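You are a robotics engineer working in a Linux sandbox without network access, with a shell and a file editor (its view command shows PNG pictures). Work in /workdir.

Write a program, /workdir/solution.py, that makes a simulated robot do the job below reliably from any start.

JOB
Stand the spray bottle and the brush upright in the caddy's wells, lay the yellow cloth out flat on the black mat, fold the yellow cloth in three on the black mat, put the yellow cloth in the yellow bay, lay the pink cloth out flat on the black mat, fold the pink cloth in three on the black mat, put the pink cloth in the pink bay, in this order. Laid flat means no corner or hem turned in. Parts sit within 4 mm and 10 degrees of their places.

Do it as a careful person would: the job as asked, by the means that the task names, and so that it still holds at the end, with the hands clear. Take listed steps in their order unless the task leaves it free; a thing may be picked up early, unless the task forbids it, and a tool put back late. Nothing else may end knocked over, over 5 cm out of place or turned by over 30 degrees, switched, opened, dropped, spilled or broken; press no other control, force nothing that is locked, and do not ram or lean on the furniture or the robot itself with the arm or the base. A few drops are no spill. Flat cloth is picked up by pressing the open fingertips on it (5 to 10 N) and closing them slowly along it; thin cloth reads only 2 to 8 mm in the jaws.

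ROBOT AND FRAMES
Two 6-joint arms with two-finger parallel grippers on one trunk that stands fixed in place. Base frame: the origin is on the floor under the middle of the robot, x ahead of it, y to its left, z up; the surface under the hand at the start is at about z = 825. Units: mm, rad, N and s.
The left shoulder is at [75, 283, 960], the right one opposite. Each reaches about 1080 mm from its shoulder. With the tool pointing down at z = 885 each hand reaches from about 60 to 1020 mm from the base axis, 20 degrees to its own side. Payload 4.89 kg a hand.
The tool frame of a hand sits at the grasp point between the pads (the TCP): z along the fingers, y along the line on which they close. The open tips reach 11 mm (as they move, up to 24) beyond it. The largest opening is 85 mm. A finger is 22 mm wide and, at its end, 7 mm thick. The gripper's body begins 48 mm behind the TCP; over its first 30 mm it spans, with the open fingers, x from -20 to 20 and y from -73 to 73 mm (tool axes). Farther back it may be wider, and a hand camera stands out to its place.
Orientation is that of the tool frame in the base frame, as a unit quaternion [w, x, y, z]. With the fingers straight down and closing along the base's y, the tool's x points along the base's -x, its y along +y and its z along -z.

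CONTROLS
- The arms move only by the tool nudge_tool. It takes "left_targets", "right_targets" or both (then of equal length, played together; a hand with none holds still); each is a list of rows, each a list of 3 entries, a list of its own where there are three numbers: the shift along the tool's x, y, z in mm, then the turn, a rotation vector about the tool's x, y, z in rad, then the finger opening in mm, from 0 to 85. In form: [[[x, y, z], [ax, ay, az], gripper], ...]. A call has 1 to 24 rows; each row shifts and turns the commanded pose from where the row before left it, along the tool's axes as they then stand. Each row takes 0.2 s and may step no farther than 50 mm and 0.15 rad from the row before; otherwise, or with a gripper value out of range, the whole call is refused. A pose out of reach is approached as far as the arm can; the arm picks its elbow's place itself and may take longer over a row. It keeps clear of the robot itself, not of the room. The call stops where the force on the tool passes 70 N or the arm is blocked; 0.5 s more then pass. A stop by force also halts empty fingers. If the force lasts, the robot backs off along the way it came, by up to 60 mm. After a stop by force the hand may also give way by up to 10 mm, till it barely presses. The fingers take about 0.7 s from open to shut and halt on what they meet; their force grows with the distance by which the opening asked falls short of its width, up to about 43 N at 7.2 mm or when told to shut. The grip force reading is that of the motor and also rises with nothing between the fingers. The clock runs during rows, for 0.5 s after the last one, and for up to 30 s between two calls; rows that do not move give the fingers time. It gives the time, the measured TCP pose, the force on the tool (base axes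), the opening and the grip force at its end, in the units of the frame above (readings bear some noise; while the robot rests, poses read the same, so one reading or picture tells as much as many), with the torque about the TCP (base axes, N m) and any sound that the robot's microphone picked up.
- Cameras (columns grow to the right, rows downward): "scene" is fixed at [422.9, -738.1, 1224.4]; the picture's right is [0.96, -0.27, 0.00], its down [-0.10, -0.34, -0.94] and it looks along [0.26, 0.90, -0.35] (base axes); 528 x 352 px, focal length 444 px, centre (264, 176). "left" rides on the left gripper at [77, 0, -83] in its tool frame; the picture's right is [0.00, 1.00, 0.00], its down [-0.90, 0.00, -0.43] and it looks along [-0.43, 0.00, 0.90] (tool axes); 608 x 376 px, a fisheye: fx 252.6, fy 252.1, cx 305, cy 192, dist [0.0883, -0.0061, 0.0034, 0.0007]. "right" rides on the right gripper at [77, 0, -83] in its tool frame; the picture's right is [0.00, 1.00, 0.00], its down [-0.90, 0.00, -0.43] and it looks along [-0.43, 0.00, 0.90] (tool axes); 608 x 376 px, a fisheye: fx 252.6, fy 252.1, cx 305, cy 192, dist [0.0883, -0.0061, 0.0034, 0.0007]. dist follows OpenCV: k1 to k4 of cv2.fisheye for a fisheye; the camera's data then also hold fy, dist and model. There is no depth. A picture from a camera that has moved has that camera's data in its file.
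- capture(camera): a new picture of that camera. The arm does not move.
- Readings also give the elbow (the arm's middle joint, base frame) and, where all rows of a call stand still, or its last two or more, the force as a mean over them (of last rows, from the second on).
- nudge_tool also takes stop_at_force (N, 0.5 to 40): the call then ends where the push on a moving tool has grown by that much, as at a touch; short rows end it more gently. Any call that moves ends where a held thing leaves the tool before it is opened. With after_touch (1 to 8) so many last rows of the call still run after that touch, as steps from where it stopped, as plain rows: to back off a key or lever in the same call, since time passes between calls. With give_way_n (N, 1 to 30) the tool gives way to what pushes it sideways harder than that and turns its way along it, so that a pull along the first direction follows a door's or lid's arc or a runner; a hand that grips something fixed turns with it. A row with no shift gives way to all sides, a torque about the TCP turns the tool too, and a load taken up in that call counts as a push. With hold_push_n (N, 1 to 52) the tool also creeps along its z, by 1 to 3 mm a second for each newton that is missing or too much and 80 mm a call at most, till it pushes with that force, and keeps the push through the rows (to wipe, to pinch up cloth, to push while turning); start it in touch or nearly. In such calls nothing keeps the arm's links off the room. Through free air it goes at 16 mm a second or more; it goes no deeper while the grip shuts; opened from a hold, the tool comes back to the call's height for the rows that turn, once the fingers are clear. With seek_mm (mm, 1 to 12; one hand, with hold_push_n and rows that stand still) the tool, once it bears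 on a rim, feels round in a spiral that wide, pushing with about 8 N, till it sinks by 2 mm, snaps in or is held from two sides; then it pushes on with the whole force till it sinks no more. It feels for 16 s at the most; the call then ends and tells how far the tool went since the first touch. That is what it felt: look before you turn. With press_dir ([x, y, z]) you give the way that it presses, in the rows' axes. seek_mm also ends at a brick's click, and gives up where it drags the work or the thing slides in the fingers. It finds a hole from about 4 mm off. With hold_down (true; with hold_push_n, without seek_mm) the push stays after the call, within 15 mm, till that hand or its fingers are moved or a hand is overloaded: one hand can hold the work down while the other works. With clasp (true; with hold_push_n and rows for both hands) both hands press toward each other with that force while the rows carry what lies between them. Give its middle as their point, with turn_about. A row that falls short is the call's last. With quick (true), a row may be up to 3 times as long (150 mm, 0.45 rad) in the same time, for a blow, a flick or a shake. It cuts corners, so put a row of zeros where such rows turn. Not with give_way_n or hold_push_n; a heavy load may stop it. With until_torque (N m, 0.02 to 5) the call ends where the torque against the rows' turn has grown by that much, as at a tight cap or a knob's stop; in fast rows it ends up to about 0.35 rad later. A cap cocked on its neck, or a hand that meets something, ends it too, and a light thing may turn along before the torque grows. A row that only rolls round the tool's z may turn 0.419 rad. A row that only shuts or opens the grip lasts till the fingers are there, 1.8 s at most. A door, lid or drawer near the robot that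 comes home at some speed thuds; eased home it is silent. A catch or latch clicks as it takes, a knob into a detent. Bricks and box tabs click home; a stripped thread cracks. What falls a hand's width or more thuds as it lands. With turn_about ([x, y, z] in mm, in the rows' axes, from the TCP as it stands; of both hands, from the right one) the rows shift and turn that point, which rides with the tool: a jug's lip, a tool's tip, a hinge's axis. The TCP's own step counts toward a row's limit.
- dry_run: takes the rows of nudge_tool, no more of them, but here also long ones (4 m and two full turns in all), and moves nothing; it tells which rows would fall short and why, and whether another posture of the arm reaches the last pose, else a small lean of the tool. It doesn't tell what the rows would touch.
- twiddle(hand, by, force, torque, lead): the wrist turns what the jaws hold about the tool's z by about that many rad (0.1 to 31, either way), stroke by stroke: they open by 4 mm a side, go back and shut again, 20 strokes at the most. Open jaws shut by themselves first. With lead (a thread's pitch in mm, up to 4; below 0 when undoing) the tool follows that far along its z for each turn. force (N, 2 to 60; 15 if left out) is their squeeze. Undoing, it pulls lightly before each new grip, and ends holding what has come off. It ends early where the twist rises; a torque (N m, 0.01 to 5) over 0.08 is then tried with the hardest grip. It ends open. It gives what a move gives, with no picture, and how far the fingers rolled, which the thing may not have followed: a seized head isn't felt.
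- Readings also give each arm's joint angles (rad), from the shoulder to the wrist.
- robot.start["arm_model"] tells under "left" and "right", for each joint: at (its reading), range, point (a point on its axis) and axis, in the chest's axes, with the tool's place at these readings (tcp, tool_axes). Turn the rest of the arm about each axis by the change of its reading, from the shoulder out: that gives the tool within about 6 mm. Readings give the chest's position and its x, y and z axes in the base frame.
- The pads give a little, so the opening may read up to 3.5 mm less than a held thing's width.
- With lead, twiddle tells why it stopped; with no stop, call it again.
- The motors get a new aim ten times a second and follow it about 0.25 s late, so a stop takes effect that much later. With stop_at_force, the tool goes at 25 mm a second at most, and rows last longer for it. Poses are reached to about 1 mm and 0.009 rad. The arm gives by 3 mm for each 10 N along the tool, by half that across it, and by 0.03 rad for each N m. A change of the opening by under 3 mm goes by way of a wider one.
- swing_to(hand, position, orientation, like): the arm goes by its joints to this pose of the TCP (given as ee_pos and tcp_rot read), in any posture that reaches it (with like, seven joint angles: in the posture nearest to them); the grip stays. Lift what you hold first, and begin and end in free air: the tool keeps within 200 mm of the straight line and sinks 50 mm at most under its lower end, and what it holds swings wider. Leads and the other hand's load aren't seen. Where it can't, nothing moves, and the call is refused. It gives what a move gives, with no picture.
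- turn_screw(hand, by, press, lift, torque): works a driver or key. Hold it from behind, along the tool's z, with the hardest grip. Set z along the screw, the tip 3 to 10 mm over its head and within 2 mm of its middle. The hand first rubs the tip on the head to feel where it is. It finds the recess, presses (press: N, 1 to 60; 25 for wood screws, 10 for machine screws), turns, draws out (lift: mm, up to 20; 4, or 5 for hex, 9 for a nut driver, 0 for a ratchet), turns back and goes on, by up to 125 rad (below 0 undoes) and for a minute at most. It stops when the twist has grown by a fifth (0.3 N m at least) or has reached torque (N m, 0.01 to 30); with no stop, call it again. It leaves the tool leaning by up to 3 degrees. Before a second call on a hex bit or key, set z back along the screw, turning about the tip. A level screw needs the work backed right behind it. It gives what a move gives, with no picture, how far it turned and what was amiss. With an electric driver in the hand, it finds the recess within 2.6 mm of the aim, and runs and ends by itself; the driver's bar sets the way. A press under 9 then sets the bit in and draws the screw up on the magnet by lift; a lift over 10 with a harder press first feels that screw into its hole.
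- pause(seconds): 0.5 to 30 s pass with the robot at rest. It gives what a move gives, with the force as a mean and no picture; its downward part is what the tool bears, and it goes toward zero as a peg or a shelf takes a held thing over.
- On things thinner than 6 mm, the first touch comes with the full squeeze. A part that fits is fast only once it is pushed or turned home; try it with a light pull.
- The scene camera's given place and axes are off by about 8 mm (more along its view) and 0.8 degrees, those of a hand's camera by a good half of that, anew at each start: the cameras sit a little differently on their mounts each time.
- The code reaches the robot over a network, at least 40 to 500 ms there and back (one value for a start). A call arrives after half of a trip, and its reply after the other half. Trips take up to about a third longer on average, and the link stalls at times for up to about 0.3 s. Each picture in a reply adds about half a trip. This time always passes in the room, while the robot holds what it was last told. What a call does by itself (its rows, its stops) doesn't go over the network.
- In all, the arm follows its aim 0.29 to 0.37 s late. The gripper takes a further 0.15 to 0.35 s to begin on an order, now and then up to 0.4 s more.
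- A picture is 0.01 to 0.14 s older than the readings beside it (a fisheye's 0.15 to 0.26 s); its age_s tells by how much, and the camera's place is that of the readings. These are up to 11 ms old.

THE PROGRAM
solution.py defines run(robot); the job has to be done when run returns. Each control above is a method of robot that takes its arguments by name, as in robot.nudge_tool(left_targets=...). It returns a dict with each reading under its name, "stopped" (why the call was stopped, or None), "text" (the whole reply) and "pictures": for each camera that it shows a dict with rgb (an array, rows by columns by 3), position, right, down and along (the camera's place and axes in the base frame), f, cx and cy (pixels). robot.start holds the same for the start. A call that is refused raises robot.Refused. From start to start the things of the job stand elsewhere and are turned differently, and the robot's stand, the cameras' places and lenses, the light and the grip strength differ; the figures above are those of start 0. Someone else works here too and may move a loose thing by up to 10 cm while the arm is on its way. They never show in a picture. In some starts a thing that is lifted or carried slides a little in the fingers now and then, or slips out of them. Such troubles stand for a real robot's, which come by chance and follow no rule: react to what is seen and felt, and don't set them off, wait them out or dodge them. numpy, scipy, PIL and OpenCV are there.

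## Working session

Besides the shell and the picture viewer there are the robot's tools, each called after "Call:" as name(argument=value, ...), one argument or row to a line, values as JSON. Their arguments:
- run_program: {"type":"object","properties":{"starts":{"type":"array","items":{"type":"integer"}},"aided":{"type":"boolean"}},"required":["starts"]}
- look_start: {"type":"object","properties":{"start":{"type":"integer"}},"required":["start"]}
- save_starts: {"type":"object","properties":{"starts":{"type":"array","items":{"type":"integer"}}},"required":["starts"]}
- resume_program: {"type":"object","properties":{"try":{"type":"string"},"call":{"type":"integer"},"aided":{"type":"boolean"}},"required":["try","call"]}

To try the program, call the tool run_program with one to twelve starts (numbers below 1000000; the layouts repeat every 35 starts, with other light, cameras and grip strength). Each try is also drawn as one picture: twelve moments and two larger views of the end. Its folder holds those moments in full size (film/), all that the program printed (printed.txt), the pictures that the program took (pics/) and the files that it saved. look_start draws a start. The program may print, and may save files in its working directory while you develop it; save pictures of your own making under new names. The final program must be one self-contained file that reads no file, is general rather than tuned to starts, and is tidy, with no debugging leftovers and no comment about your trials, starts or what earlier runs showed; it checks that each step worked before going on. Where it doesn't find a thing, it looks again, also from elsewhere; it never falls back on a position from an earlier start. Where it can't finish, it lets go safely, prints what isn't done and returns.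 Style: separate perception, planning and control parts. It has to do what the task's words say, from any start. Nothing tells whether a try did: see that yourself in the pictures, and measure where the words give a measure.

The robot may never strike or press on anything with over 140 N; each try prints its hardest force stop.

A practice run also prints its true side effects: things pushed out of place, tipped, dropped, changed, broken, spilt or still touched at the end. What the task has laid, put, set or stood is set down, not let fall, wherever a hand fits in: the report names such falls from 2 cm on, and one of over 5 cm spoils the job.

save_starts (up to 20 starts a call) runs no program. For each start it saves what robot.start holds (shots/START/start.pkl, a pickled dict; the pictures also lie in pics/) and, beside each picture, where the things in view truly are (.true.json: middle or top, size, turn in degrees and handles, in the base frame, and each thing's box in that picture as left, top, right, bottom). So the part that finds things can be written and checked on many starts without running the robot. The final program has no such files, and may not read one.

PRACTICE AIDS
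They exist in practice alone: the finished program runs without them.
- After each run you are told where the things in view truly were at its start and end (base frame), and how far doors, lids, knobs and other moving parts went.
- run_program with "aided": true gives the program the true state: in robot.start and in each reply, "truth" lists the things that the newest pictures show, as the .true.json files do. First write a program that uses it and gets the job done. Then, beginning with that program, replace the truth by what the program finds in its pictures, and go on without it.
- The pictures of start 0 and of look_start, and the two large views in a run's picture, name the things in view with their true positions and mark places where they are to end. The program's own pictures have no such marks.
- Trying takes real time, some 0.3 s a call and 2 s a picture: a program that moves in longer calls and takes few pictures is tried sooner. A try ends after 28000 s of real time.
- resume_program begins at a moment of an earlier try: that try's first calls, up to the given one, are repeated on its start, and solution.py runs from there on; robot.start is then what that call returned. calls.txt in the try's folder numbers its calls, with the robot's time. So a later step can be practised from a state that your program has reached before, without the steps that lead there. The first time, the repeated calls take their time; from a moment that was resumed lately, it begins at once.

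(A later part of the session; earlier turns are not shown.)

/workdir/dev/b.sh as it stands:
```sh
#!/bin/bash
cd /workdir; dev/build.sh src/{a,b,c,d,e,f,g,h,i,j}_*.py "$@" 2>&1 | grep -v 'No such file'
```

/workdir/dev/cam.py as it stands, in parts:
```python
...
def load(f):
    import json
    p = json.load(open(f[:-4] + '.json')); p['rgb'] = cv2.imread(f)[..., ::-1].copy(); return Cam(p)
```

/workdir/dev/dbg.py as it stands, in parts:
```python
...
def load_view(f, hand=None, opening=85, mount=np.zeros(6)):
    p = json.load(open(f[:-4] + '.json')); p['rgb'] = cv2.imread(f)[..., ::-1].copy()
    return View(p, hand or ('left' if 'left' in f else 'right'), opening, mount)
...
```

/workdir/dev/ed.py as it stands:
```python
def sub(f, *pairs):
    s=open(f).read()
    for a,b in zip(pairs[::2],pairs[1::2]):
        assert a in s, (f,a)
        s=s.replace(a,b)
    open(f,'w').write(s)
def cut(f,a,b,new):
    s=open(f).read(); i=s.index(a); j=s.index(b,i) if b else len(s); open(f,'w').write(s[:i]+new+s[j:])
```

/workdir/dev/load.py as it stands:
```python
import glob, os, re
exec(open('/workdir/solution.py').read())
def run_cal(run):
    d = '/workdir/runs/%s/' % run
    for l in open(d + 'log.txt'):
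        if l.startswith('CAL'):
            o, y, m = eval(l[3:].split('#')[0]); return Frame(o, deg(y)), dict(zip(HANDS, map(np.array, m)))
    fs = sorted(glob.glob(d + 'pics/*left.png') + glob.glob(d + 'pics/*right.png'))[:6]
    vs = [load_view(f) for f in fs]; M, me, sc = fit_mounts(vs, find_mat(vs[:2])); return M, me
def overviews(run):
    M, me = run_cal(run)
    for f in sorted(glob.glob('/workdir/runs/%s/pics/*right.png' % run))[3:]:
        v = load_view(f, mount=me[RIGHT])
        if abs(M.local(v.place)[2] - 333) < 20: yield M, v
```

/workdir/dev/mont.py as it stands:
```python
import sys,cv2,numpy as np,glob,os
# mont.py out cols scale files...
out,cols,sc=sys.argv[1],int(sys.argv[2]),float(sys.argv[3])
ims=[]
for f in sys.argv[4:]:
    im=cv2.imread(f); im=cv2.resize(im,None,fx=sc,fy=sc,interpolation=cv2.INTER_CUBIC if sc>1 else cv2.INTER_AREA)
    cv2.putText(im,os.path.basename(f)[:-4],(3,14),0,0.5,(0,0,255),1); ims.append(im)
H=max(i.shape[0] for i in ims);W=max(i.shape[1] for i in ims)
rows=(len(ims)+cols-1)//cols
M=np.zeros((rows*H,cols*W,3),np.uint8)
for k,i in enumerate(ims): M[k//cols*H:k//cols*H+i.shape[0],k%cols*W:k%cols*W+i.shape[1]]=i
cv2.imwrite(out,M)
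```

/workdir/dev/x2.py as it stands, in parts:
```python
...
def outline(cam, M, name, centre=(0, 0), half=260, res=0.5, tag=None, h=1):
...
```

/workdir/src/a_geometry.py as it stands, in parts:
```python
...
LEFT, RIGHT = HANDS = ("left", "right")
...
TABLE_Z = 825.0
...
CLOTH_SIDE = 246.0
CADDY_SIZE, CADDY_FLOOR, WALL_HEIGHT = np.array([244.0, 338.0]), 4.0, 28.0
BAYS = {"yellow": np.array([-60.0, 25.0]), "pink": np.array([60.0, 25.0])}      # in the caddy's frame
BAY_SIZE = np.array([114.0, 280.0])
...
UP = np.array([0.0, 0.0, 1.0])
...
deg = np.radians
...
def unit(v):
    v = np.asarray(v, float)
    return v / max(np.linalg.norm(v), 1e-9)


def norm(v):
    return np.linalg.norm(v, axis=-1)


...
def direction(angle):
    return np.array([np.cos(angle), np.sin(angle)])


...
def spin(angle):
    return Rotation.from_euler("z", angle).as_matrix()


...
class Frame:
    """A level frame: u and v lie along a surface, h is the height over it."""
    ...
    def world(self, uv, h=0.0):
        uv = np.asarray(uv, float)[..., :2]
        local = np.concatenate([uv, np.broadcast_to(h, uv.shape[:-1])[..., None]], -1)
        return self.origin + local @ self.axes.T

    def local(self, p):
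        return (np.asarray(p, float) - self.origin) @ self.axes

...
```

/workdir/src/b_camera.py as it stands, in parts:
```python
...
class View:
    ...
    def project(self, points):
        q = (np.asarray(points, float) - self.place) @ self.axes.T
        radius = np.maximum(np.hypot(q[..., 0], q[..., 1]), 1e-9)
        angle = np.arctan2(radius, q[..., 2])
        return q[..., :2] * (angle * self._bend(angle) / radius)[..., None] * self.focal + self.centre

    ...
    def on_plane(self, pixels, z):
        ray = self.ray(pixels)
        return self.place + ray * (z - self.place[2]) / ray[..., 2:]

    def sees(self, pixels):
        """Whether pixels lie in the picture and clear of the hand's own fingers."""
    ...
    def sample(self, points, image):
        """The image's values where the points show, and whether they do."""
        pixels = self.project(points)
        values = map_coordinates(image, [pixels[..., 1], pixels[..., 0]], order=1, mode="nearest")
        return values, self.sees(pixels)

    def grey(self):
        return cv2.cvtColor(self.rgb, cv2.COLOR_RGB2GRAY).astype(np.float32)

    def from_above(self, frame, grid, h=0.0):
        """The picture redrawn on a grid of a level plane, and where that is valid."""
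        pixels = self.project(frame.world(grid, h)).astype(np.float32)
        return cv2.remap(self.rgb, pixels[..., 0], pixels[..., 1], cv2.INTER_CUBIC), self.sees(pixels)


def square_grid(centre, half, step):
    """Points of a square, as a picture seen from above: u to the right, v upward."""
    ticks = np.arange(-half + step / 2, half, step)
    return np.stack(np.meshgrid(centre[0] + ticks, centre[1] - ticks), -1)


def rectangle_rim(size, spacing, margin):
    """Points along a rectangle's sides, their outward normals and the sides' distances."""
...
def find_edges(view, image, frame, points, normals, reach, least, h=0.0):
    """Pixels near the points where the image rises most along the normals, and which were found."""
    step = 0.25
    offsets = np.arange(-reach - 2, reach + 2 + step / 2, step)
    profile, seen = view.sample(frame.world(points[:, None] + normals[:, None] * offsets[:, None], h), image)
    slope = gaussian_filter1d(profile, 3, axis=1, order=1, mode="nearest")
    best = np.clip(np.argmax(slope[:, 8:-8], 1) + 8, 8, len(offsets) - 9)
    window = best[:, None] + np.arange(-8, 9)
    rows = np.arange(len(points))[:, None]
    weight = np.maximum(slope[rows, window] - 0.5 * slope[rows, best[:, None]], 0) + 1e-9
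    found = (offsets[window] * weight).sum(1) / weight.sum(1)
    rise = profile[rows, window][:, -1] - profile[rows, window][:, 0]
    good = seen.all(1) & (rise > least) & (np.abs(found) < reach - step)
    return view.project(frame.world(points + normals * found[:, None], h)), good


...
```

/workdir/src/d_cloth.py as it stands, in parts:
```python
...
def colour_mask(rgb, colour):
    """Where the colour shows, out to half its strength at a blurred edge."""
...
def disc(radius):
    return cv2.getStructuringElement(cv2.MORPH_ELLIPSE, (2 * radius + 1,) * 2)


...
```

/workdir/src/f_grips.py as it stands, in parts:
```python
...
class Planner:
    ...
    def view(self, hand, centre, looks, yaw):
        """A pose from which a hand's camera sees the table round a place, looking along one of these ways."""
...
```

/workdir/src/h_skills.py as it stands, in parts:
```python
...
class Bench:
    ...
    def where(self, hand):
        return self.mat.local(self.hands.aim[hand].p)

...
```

View /tmp/a.png

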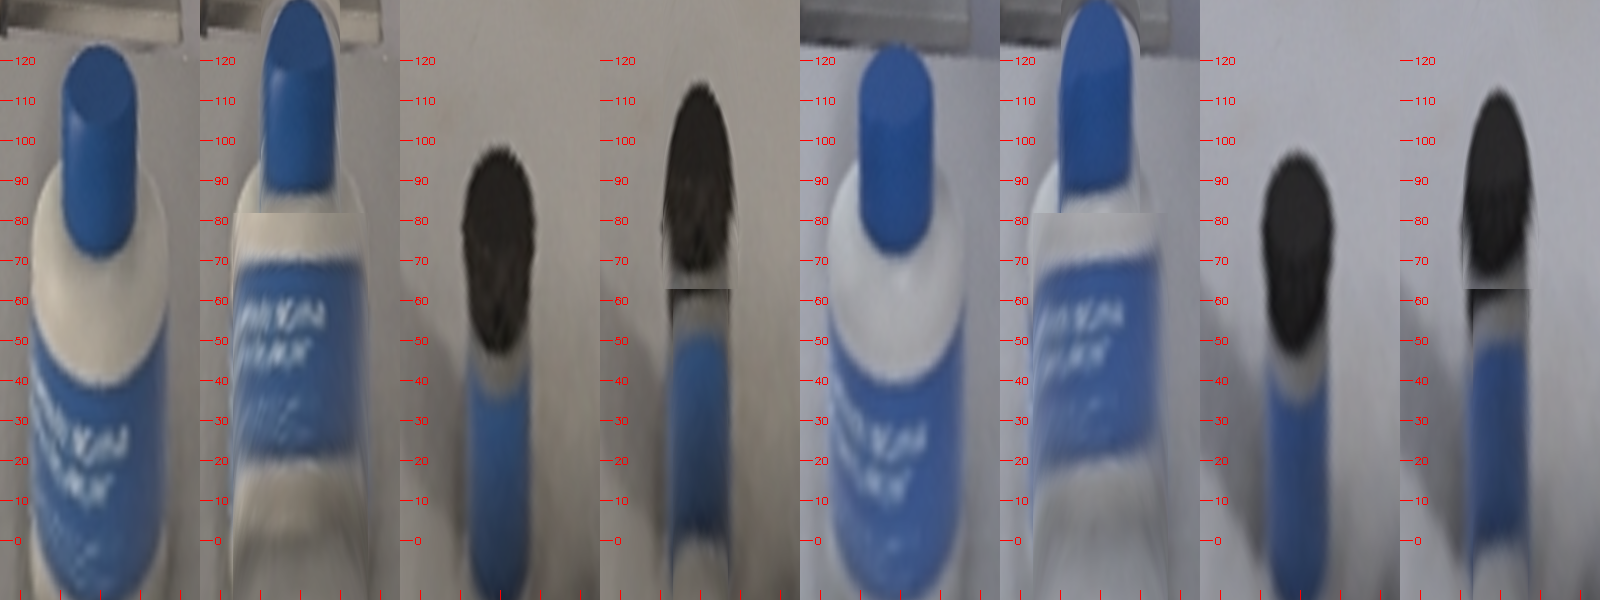

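View /tmp/b.png

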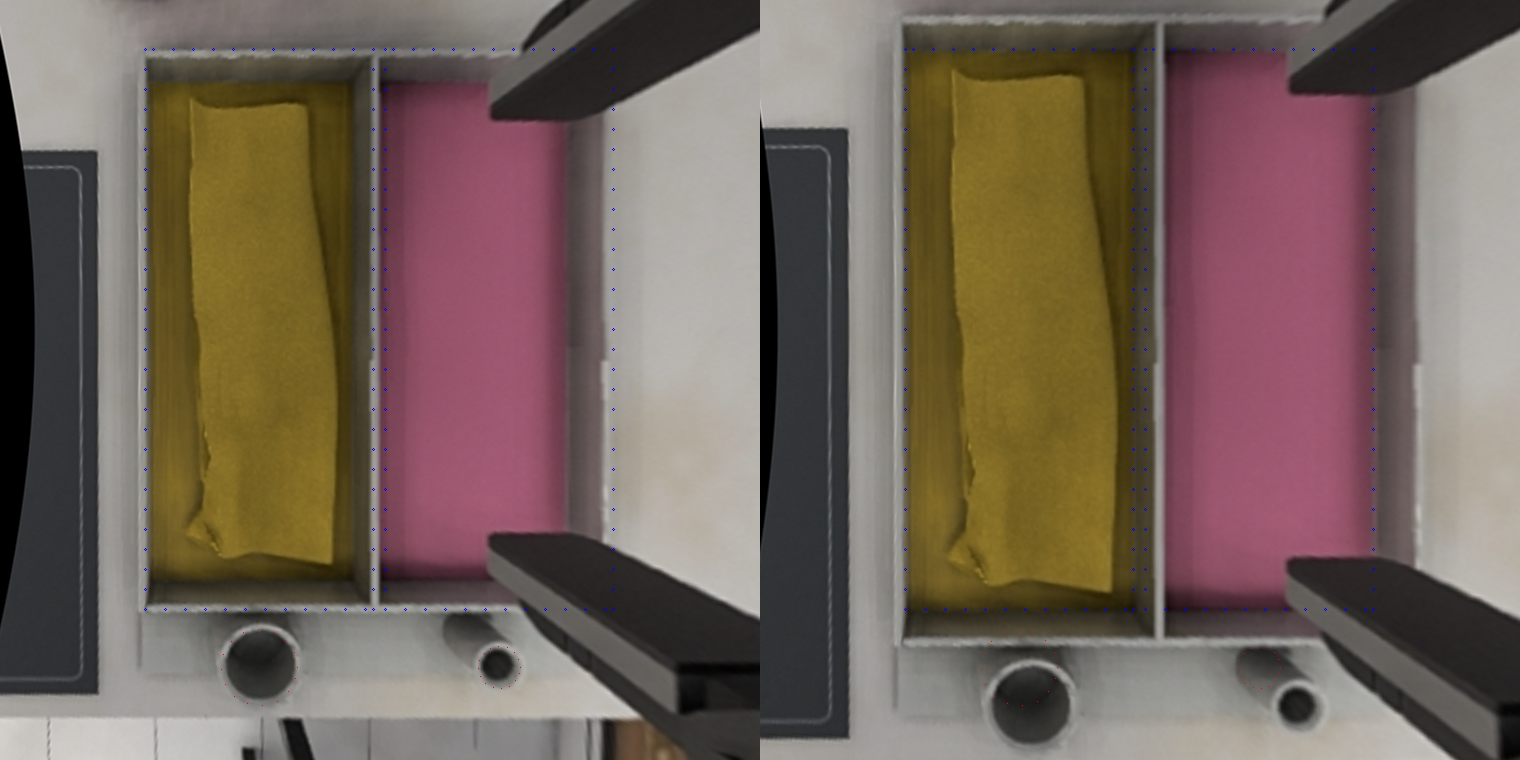

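```bash
cd /workdir && mkdir -p old/src2 && cp src/* old/src2/ && git init -q . 2>/dev/null; rm -rf .git; mv src/d_cloth.py src/c_cloth.py && cat > src/d_things.py <<'E'


# ----------------------------------------------------------------------------
# Perception: the caddy
# ----------------------------------------------------------------------------

def find_caddy(view):
    """The frame of the caddy's floor, found by its yellow and its pink bay; None if it isn't in view."""
    step, best = 4.0, (0.0, None)
    grid = square_grid((0, 0), 400, step)
    bay = tuple(int(round(s / step)) | 1 for s in BAY_SIZE)
    apart = int(round((BAYS["pink"] - BAYS["yellow"])[0] / step))
    for yaw in deg(np.arange(-90, 0, 3.0)):
        frame = Frame(np.r_[view.place[:2], TABLE_Z + CADDY_FLOOR], yaw)
        rgb, seen = view.from_above(frame, grid)
        yellow, pink = (cv2.blur(np.float32(colour_mask(rgb, colour) & seen), bay) for colour in BAYS)
        score = np.minimum(yellow[:, :-apart], pink[:, apart:]) + 0.2 * (yellow[:, :-apart] + pink[:, apart:])
        index = np.unravel_index(np.argmax(score), score.shape)
        if score[index] > best[0]:
            best = (score[index], Frame(frame.world(grid[index] - BAYS["yellow"]), yaw))
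    return fit_caddy(view, best[1]) if best[0] > 0.8 else None


def fit_caddy(view, caddy):
    """Fits the caddy's frame to the edges of the bays' floors, or of the walls that hide them."""
    rim, outward_normals = rectangle_rim(BAY_SIZE, 5.0, 8.0)
    points, normals = np.concatenate([rim + bay for bay in BAYS.values()]), np.tile(outward_normals, (2, 1))
    greyness = -cv2.GaussianBlur(np.ptp(view.rgb, axis=-1).astype(np.float32), (0, 0), 0.7)
    x = np.r_[caddy.origin[:2], caddy.yaw * 100, 0.0]

    def frame_of(x):
        return Frame([x[0], x[1], caddy.origin[2]], x[2] / 100)

    for reach in (14.0, 6.0, 3.0):
        frame = frame_of(x)
        behind_wall = ((frame.local(view.place)[:2] - points) * normals).sum(1) > 0
        h = np.where(behind_wall, WALL_HEIGHT, 0.0)
        pixels, good = find_edges(view, greyness, frame, points, normals, reach, 10.0, h)
        if min((np.abs(normals[good, k]) > 0).sum() for k in (0, 1)) < 20:
            return None
        at = view.on_plane(pixels[good], frame.origin[2] + h[good, None])

        def misses(x):
            return ((frame_of(x).local(at)[:, :2] - points[good]) * normals[good]).sum(1) - x[3]
        x = least_squares(lambda x: np.r_[misses(x), x[3]], x, loss="cauchy", f_scale=reach / 4).x
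    DEBUG_caddy(misses(x), normals[good], points[good], x[3])
    return frame_of(x) if np.median(np.abs(misses(x))) < 1.2 else None


def find_well(view, caddy, thing):
    """The middle of the floor of a thing's well, found by the bore's bright rim; None if that isn't seen."""
    normals = direction(deg(np.arange(0, 360, 10.0))).T
    circle = np.r_[thing.well, thing.bore / 2]
    for reach in (4.0, 2.0):
        pixels, good = find_edges(view, view.grey(), caddy, circle[:2] + circle[2] * normals, normals, reach, 6.0, WELL_DEPTH)
        if good.sum() < 20:
            return None
        at = caddy.local(view.on_plane(pixels[good], caddy.origin[2] + WELL_DEPTH))[:, :2]
        circle = least_squares(lambda c: norm(at - c[:2]) - c[2], circle, loss="cauchy", f_scale=0.5).x
    DEBUG_well(thing, circle, good)
    return caddy.world(circle[:2]) if abs(circle[2] - thing.bore / 2) < 1.5 else None


# ----------------------------------------------------------------------------
# Perception: the bottle and the brush
# ----------------------------------------------------------------------------

# Each is a stack of cylinders (from, to, radius, shade) with a well in the caddy's frame.
BLUE, DARK, PALE = (1.0, 0.0), (0.0, 1.0), (0.0, 0.0)
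Thing = namedtuple("Thing", "name parts width length well bore")
BOTTLE = Thing("spray bottle", ((0, 20, 17.0, PALE), (20, 70, 17.0, BLUE), (70, 80, 17.0, PALE), (80, 86, 11.0, PALE),
                                (86, 113, 9.3, BLUE)), 34.0, 114.0, np.array([-60.0, -141.0]), 37.0)
BRUSH = Thing("brush", ((0, 51, 7.5, BLUE), (51, 64, 7.5, PALE), (64, 73, 7.8, DARK), (73, 83, 9.0, DARK)),
              15.0, 85.0, np.array([60.0, -141.0]), 18.0)
THINGS = (BOTTLE, BRUSH)

# Where a thing is: the middle of its foot, the way to its head, and how well the pictures agree (0 to 1).
Sighting = namedtuple("Sighting", "foot axis match", defaults=(0.0,))


class Shades:
    """How blue and how dark each pixel of a view is, to compare with a thing's outline."""

    def __init__(self, view):
        rgb = view.rgb.astype(np.float32)
        least = rgb.min(-1)
        rgb /= np.median(rgb[(least >= np.percentile(least, 75)) & (least <= np.percentile(least, 95))], 0)
        red, green, blue = np.moveaxis(rgb, -1, 0)
        blueness = np.clip(((blue - np.maximum(red, 0.7 * green)) / (blue + red + 0.2) - 0.1) / 0.2, 0, 1)
        darkness = np.clip((0.55 - rgb.max(-1)) / 0.2, 0, 1) * (1 - blueness)
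        rows, cols = np.indices(blueness.shape)
        self.view, self.maps, self.seen = view, np.dstack([blueness, darkness]), view.sees(np.dstack([cols, rows]))

    def blue_patches(self):
        """The middle pixels of the patches of blue."""
        _, _, sizes, middles = cv2.connectedComponentsWithStats(np.uint8((self.maps[..., 0] > 0.5) & self.seen))
        return [middle for middle, size in zip(middles[1:], sizes[1:, cv2.CC_STAT_AREA]) if 15 < size < 9000]

    def _draw(self, thing, sighting, hidden_up_to):
        """A thing's shades and cover in a window of the picture, and that window."""
        foot, axis = sighting.foot, sighting.axis
        across = unit(np.cross(axis, [0.6, 0.0, 0.8]))
        ring = direction(deg(np.arange(0, 360, 15.0))).T @ np.array([across, np.cross(axis, across)])
        eye = (self.view.place - foot) @ axis
        parts = sorted(((max(low, hidden_up_to), high, radius, shade) for low, high, radius, shade in thing.parts
                        if high > hidden_up_to), key=lambda part: -abs((part[0] + part[1]) / 2 - eye))
        hulls = [self.view.project(np.concatenate([foot + end * axis + radius * ring for end in (low, high)]))
                 for low, high, radius, _ in parts]
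        size = np.array(self.seen.shape[::-1])
        low, high = (np.clip(np.int32(edge), 0, size) for edge in (np.min(hulls, (0, 1)) - 5, np.max(hulls, (0, 1)) + 6))
        if (high - low).min() < 4:
            return None, None
        fine = np.zeros((*(high - low)[::-1] * 4, 3), np.float32)
        for hull, part in zip(hulls, parts):
            cv2.fillConvexPoly(fine, cv2.convexHull(np.int32(((hull - low) * 4 + 1.5) * 16)), (*part[3], 1.0), shift=4)
        drawn = cv2.GaussianBlur(cv2.resize(fine, tuple(map(int, high - low)), interpolation=cv2.INTER_AREA), (0, 0), 0.7)
        return drawn, np.s_[low[1]:high[1], low[0]:high[0]]

    def match(self, thing, sighting, hidden_up_to=0.0):
        """How well the picture shows the thing at that place, from 0 to 1."""
        drawn, window = self._draw(thing, sighting, hidden_up_to)
        if drawn is None:
            return 0.0
        wanted, cover, shown = drawn[..., :2], drawn[..., 2], self.maps[window]
        seen = self.seen[window][..., None]
        near = cv2.dilate(cover, disc(3))
        weight = np.dstack([near, 0.8 * cover + 0.2 * near]) * seen
        in_view = (wanted * seen).sum() / (wanted.sum() + 1)
        agree = (weight * np.minimum(wanted, shown)).sum() / ((weight * np.maximum(wanted, shown)).sum() + 5)
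        return agree * min(1.0, in_view / 0.6)


def climb(score, start, first_step, last_step):
    """The best point near start, by ever smaller steps along each axis."""
    best, value, step = np.array(start, float), score(np.array(start, float)), first_step
    steps = np.r_[np.eye(len(best)), -np.eye(len(best))]
    while step >= last_step:
        tries = [(score(point), point) for point in best + step * steps]
        better, point = max(tries, key=lambda option: option[0])
        if better > value:
            best, value = point, better
        else:
            step /= 2
    return best, value


def refine(shades, thing, sighting, first_step=4.0, last_step=0.25):
    """The sighting, shifted on the table (and turned, if it lies) to agree best with these views."""
    def moved(x):
        turn = spin(x[2] / thing.length * 2) if len(x) > 2 else np.eye(3)
        half = sighting.axis * thing.length / 2
        return Sighting(sighting.foot + np.r_[x[:2], 0.0] + half - turn @ half, turn @ sighting.axis)
    x, match = climb(lambda x: np.mean([s.match(thing, moved(x)) for s in shades]),
                     np.zeros(2 if sighting.axis[2] > 0.5 else 3), first_step, last_step)
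    return moved(x)._replace(match=match)


def find_thing(shades, thing, floor_at):
    """The best sighting of a thing, standing or lying; floor_at(p) is the table's height, None off it."""
    guesses = []
    for pixel in shades.blue_patches():
        for low, high, _, shade in thing.parts:
            for axis in [UP] + [np.r_[direction(a), 0.0] for a in deg(np.arange(0, 360, 20.0))] if shade == BLUE else []:
                rise = (low + high) / 2 if axis[2] else thing.width / 2
                floor = floor_at(shades.view.on_plane(pixel, TABLE_Z + rise))
                if floor is not None:
                    guess = Sighting(shades.view.on_plane(pixel, floor + rise) - (low + high) / 2 * axis, axis)
                    guesses.append(guess._replace(match=shades.match(thing, guess)))
    guesses.sort(key=lambda guess: -guess.match)
    best = [g for g in guesses if g.axis[2]][:3] + [g for g in guesses if not g.axis[2]][:2]
    return max((refine([shades], thing, guess, last_step=1.0) for guess in best),
               key=lambda sighting: sighting.match + 0.05 * sighting.axis[2], default=None)
E
python3 - <<'E'
import sys; sys.path.insert(0,'/workdir/dev')
from ed import *
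sub('/workdir/src/a_geometry.py',"CADDY_SIZE, CADDY_FLOOR, WALL_HEIGHT = np.array([244.0, 338.0]), 4.0, 28.0","CADDY_SIZE, CADDY_FLOOR, WALL_HEIGHT, WELL_DEPTH = np.array([244.0, 338.0]), 4.0, 22.0, 28.0")
sub('/workdir/src/b_camera.py',"""    profile, seen = view.sample(frame.world(points[:, None] + normals[:, None] * offsets[:, None], h), image)""","""    across = points[:, None] + normals[:, None] * offsets[:, None]
    profile, seen = view.sample(frame.world(across, np.reshape(h, (-1, 1))), image)""")
open('/workdir/dev/dbg.py','a').write('''
def DEBUG_caddy(m, n, p, grow):
    side = {}
    for mi, ni, pi in zip(m, n, p): side.setdefault(('yp'[int(pi[0] > 0)], int(ni[0]), int(ni[1])), []).append(mi)
    log('   caddyfit grow %.2f' % grow, {''.join(map(str, k)): (round(float(np.median(v)), 1), len(v)) for k, v in sorted(side.items())})
def DEBUG_well(thing, circle, good): log('   wellfit', thing.name, circle.round(2), good.sum())
''')
E
dev/b.sh dev/{dbg,x5,e10}.py; cat > /tmp/m.py <<'E'
exec(open('/workdir/dev/load.py').read())
log=print
import time
for run in sorted(glob.glob('runs/015_start*'))[:6]:
    run=run[5:]
    M,me=run_cal(run)
    def floor_at(p):
        u,v=M.local(p)[:2]
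        return None if not(-175<u<450 and -175<v<500) else 827. if max(abs(u),abs(v))<153 else 825.
    for f in sorted(glob.glob('runs/%s/pics/*left.png'%run))[0:4]:
        v=load_view(f,mount=me[LEFT]); t=time.time(); S=Shades(v); out=[]
        for th,tr in ((BOTTLE,(775,413)),(BRUSH,(800,310))):
            s=find_thing(S,th,floor_at)
            if s: s=refine([S],th,s,1.0); out+=[(s.foot[:2]-tr).round(1),s.axis[2],round(s.match,2)]
            else: out+=[None]
        print(run,f[-12:],*out,'%.2f s'%(time.time()-t))
    for f in sorted(glob.glob('runs/%s/pics/*right.png'%run))[0:2]+glob.glob('runs/%s/pics/*right.png'%run)[:0]:
        v=load_view(f,mount=me[RIGHT]); t=time.time(); C=find_caddy(v)
        print(f[-13:],C and (C.origin.round(1),round(np.degrees(C.yaw),2),C.local(v.place).round()),'%.2f s'%(time.time()-t))
        if C:
            for th in THINGS: find_well(v,C,th)
E
python3 /tmp/m.py
```

```text
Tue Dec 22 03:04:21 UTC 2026
015_start112 000_left.png None None 0.14 s
015_start112 003_left.png [3.3 3.2] 1.0 0.74 [ -9.  113.7] 0.0 0.67 1.79 s
015_start112 006_left.png None None 0.10 s
015_start112 014_left.png [ 0.  -0.3] 1.0 0.76 [-0.3 -0.2] 1.0 0.76 2.43 s
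000_right.png None 0.76 s
008_right.png None 0.88 s
015_start147 000_left.png [-0.8  1. ] 1.0 0.79 [38.4 94.8] 0.0 0.54 1.56 s
015_start147 003_left.png [0.6 2.5] 1.0 0.82 [0.3 0.6] 1.0 0.68 1.51 s
015_start147 006_left.png None None 0.11 s
015_start147 014_left.png [-0.4  0.2] 1.0 0.8 [0.  0.3] 1.0 0.83 2.74 s
000_right.png None 0.90 s
008_right.png None 0.91 s
015_start182 000_left.png [ 0.1 -0. ] 1.0 0.76 [ 0.5 -0.6] 1.0 0.76 1.70 s
015_start182 003_left.png [0.9 2. ] 1.0 0.74 [ -4.5 115.7] 1.0 0.65 1.74 s
015_start182 006_left.png None None 0.11 s
015_start182 014_left.png [-0.1  0.1] 1.0 0.75 [0.4 0.2] 1.0 0.83 2.38 s
000_right.png None 0.77 s
008_right.png None 0.78 s
015_start217 000_left.png None None 0.12 s
015_start217 003_left.png [-0.7 -2.2] 1.0 0.22 [2.6 2.4] 1.0 0.65 1.34 s
015_start217 006_left.png None None 0.11 s
015_start217 014_left.png [-0.7  0.3] 1.0 0.72 [-0.2  0.8] 1.0 0.79 2.19 s
000_right.png None 0.90 s
008_right.png None 0.84 s
015_start252 000_left.png [-0.9  1.2] 1.0 0.73 [-0.6  0.1] 1.0 0.74 1.68 s
015_start252 003_left.png [0.5 2. ] 1.0 0.81 [0.4 0.8] 1.0 0.7 1.53 s
015_start252 006_left.png None None 0.11 s
015_start252 014_left.png [-1.2  0.3] 1.0 0.77 [-0.9  0.3] 1.0 0.79 2.36 s
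   caddyfit grow 0.09 {'p-10': (0.1, 50), 'p0-1': (0.6, 4), 'p01': (0.2, 19), 'p10': (-0.1, 33), 'y-10': (-0.1, 33), 'y0-1': (0.2, 20), 'y01': (0.4, 7), 'y10': (-0.1, 53)}
000_right.png (array([ 773.2, -151.7,  829. ]), np.float64(-45.07), array([-201., -161.,  351.])) 0.99 s
   wellfit spray bottle [ -60.26 -144.37   17.55] 36
008_right.png None 0.90 s
015_start287 000_left.png [1.5 2.3] 1.0 0.62 [ 0.9 -0.1] 1.0 0.6 1.52 s
015_start287 003_left.png [1.7 3.4] 1.0 0.71 [ -6.1 117. ] 1.0 0.66 1.93 s
015_start287 005_left.png None None 0.11 s
015_start287 013_left.png [1.2 0.1] 1.0 0.72 [0.9 0.4] 1.0 0.74 2.07 s
000_right.png None 0.75 s
008_right.png None 0.92 s
```

```bash
cd /workdir && cat > /tmp/m.py <<'E'
exec(open('/workdir/dev/load.py').read())
log=print
import time
WELL_DEPTH=24.0
BOTTLE=BOTTLE._replace(well=np.array([-60,-144.])); BRUSH=BRUSH._replace(well=np.array([60,-144.]))
def DEBUG_well(thing,circle,good): res[thing.name].append(np.r_[C.local(v.place),circle,good.sum()])
res={BOTTLE.name:[],BRUSH.name:[]}
for run in sorted(glob.glob('runs/015_start*')):
    run=run[5:]
    M,me=run_cal(run); C=Frame([773.8,-152.0,829],deg(-45))
    for f in sorted(glob.glob('runs/%s/pics/*t.png'%run)):
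        h='left' if 'left' in f else 'right'
        v=load_view(f,mount=me[h])
        if C.local(v.place)[2]<150: continue
        for th in (BOTTLE,BRUSH):
            if norm(C.local(v.place)[:2]-th.well)<1.2*C.local(v.place)[2]: find_well(v,C,th)
for k,r in res.items():
    r=np.array(r); print(k,len(r))
    t=(r[:,3:5]-r[:,:2])/(r[:,2:3]-24)
    A=np.r_[np.c_[np.ones(len(r)),np.zeros(len(r)),t[:,0]],np.c_[np.zeros(len(r)),np.ones(len(r)),t[:,1]]]
    x=np.linalg.lstsq(A,np.r_[r[:,3],r[:,4]],rcond=None)[0]; print(x,(A@x-np.r_[r[:,3],r[:,4]]).std(),'radius',np.median(r[:,5]))
    print(np.c_[t,r[:,3:]][:14])
M,me=run_cal('015_start147')
for f in sorted(glob.glob('runs/015_start147/pics/*right.png'))[1:2]+sorted(glob.glob('runs/015_start147/pics/*right.png'))[-1:]:
    v=load_view(f,mount=me[RIGHT]); print(find_caddy(v))
    rgb,seen=v.from_above(C,square_grid((0,0),400,4.0))
    cv2.imwrite('/tmp/c%s.png'%f[-13:-10],cv2.resize(np.hstack([rgb[...,::-1]*seen[...,None]]+[np.dstack([colour_mask(rgb,c)*255]*3).astype(np.uint8) for c in BAYS]),None,fx=2,fy=2))
E
python3 /tmp/m.py; python3 dev/mont.py /tmp/a.png 1 1 /tmp/c???.png
```

```text
spray bottle 102
[ -59.79 -144.03    0.66] 0.8745217896652381 radius 17.552805686985835
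[[   0.49    0.13  -58.63 -144.29   17.24   36.  ]
 [   0.76   -0.26  -59.13 -143.66   17.33   36.  ]
 [   0.76   -0.27  -59.38 -143.95   17.27   36.  ]
 [   0.75   -0.26  -59.31 -143.79   17.27   36.  ]
 [   0.77   -0.27  -58.99 -143.99   17.37   36.  ]
 [   0.46    0.14  -58.99 -143.81   17.71   36.  ]
 [   1.01   -0.37  -57.94 -144.25   17.57   25.  ]
 [   0.77   -0.28  -59.27 -143.3    17.62   36.  ]
 [   0.77   -0.27  -59.18 -143.29   17.62   36.  ]
 [   0.76   -0.28  -59.54 -143.45   17.56   36.  ]
 [   0.8    -0.28  -59.66 -143.66   17.51   36.  ]
 [   0.76   -0.28  -59.36 -143.86   17.6    36.  ]
 [   0.77   -0.27  -59.43 -143.55   17.63   36.  ]
 [   0.76   -0.28  -60.05 -143.27   17.57   36.  ]]
brush 80
[  62.29 -144.44   -2.24] 0.7853800688432395 radius 8.091353465272984
[[   1.14   -0.26   60.21 -143.13    7.44   36.  ]
 [   1.14   -0.26   60.01 -143.68    7.55   36.  ]
 [   1.13   -0.26   60.17 -143.76    7.68   36.  ]
 [   1.15   -0.27   60.76 -143.93    7.55   36.  ]
 [   1.15   -0.28   60.08 -142.9     8.19   36.  ]
 [   1.15   -0.27   60.14 -142.87    8.13   36.  ]
 [   1.14   -0.28   59.91 -143.24    8.15   36.  ]
 [   1.19   -0.28   59.83 -143.55    8.17   26.  ]
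 [   1.15   -0.28   60.3  -143.65    8.19   36.  ]
 [   1.15   -0.27   60.02 -143.39    8.2    36.  ]
 [   1.14   -0.28   59.08 -142.93    8.21   36.  ]
 [   1.13   -0.29   60.03 -143.26    8.23   36.  ]
 [   1.02   -0.28   60.39 -142.98    8.21   36.  ]
 [   1.15   -0.29   59.84 -143.18    8.11   36.  ]]
None
   caddyfit grow -0.61 {'p-10': (1.1, 50), 'p0-1': (-0.4, 7), 'p01': (-0.3, 7), 'p10': (0.2, 34), 'y-10': (-0.3, 53), 'y0-1': (-0.5, 20), 'y01': (-0.4, 20), 'y10': (0.0, 53)}
<__main__.Frame object at 0x7f7cfb788bf0>
```

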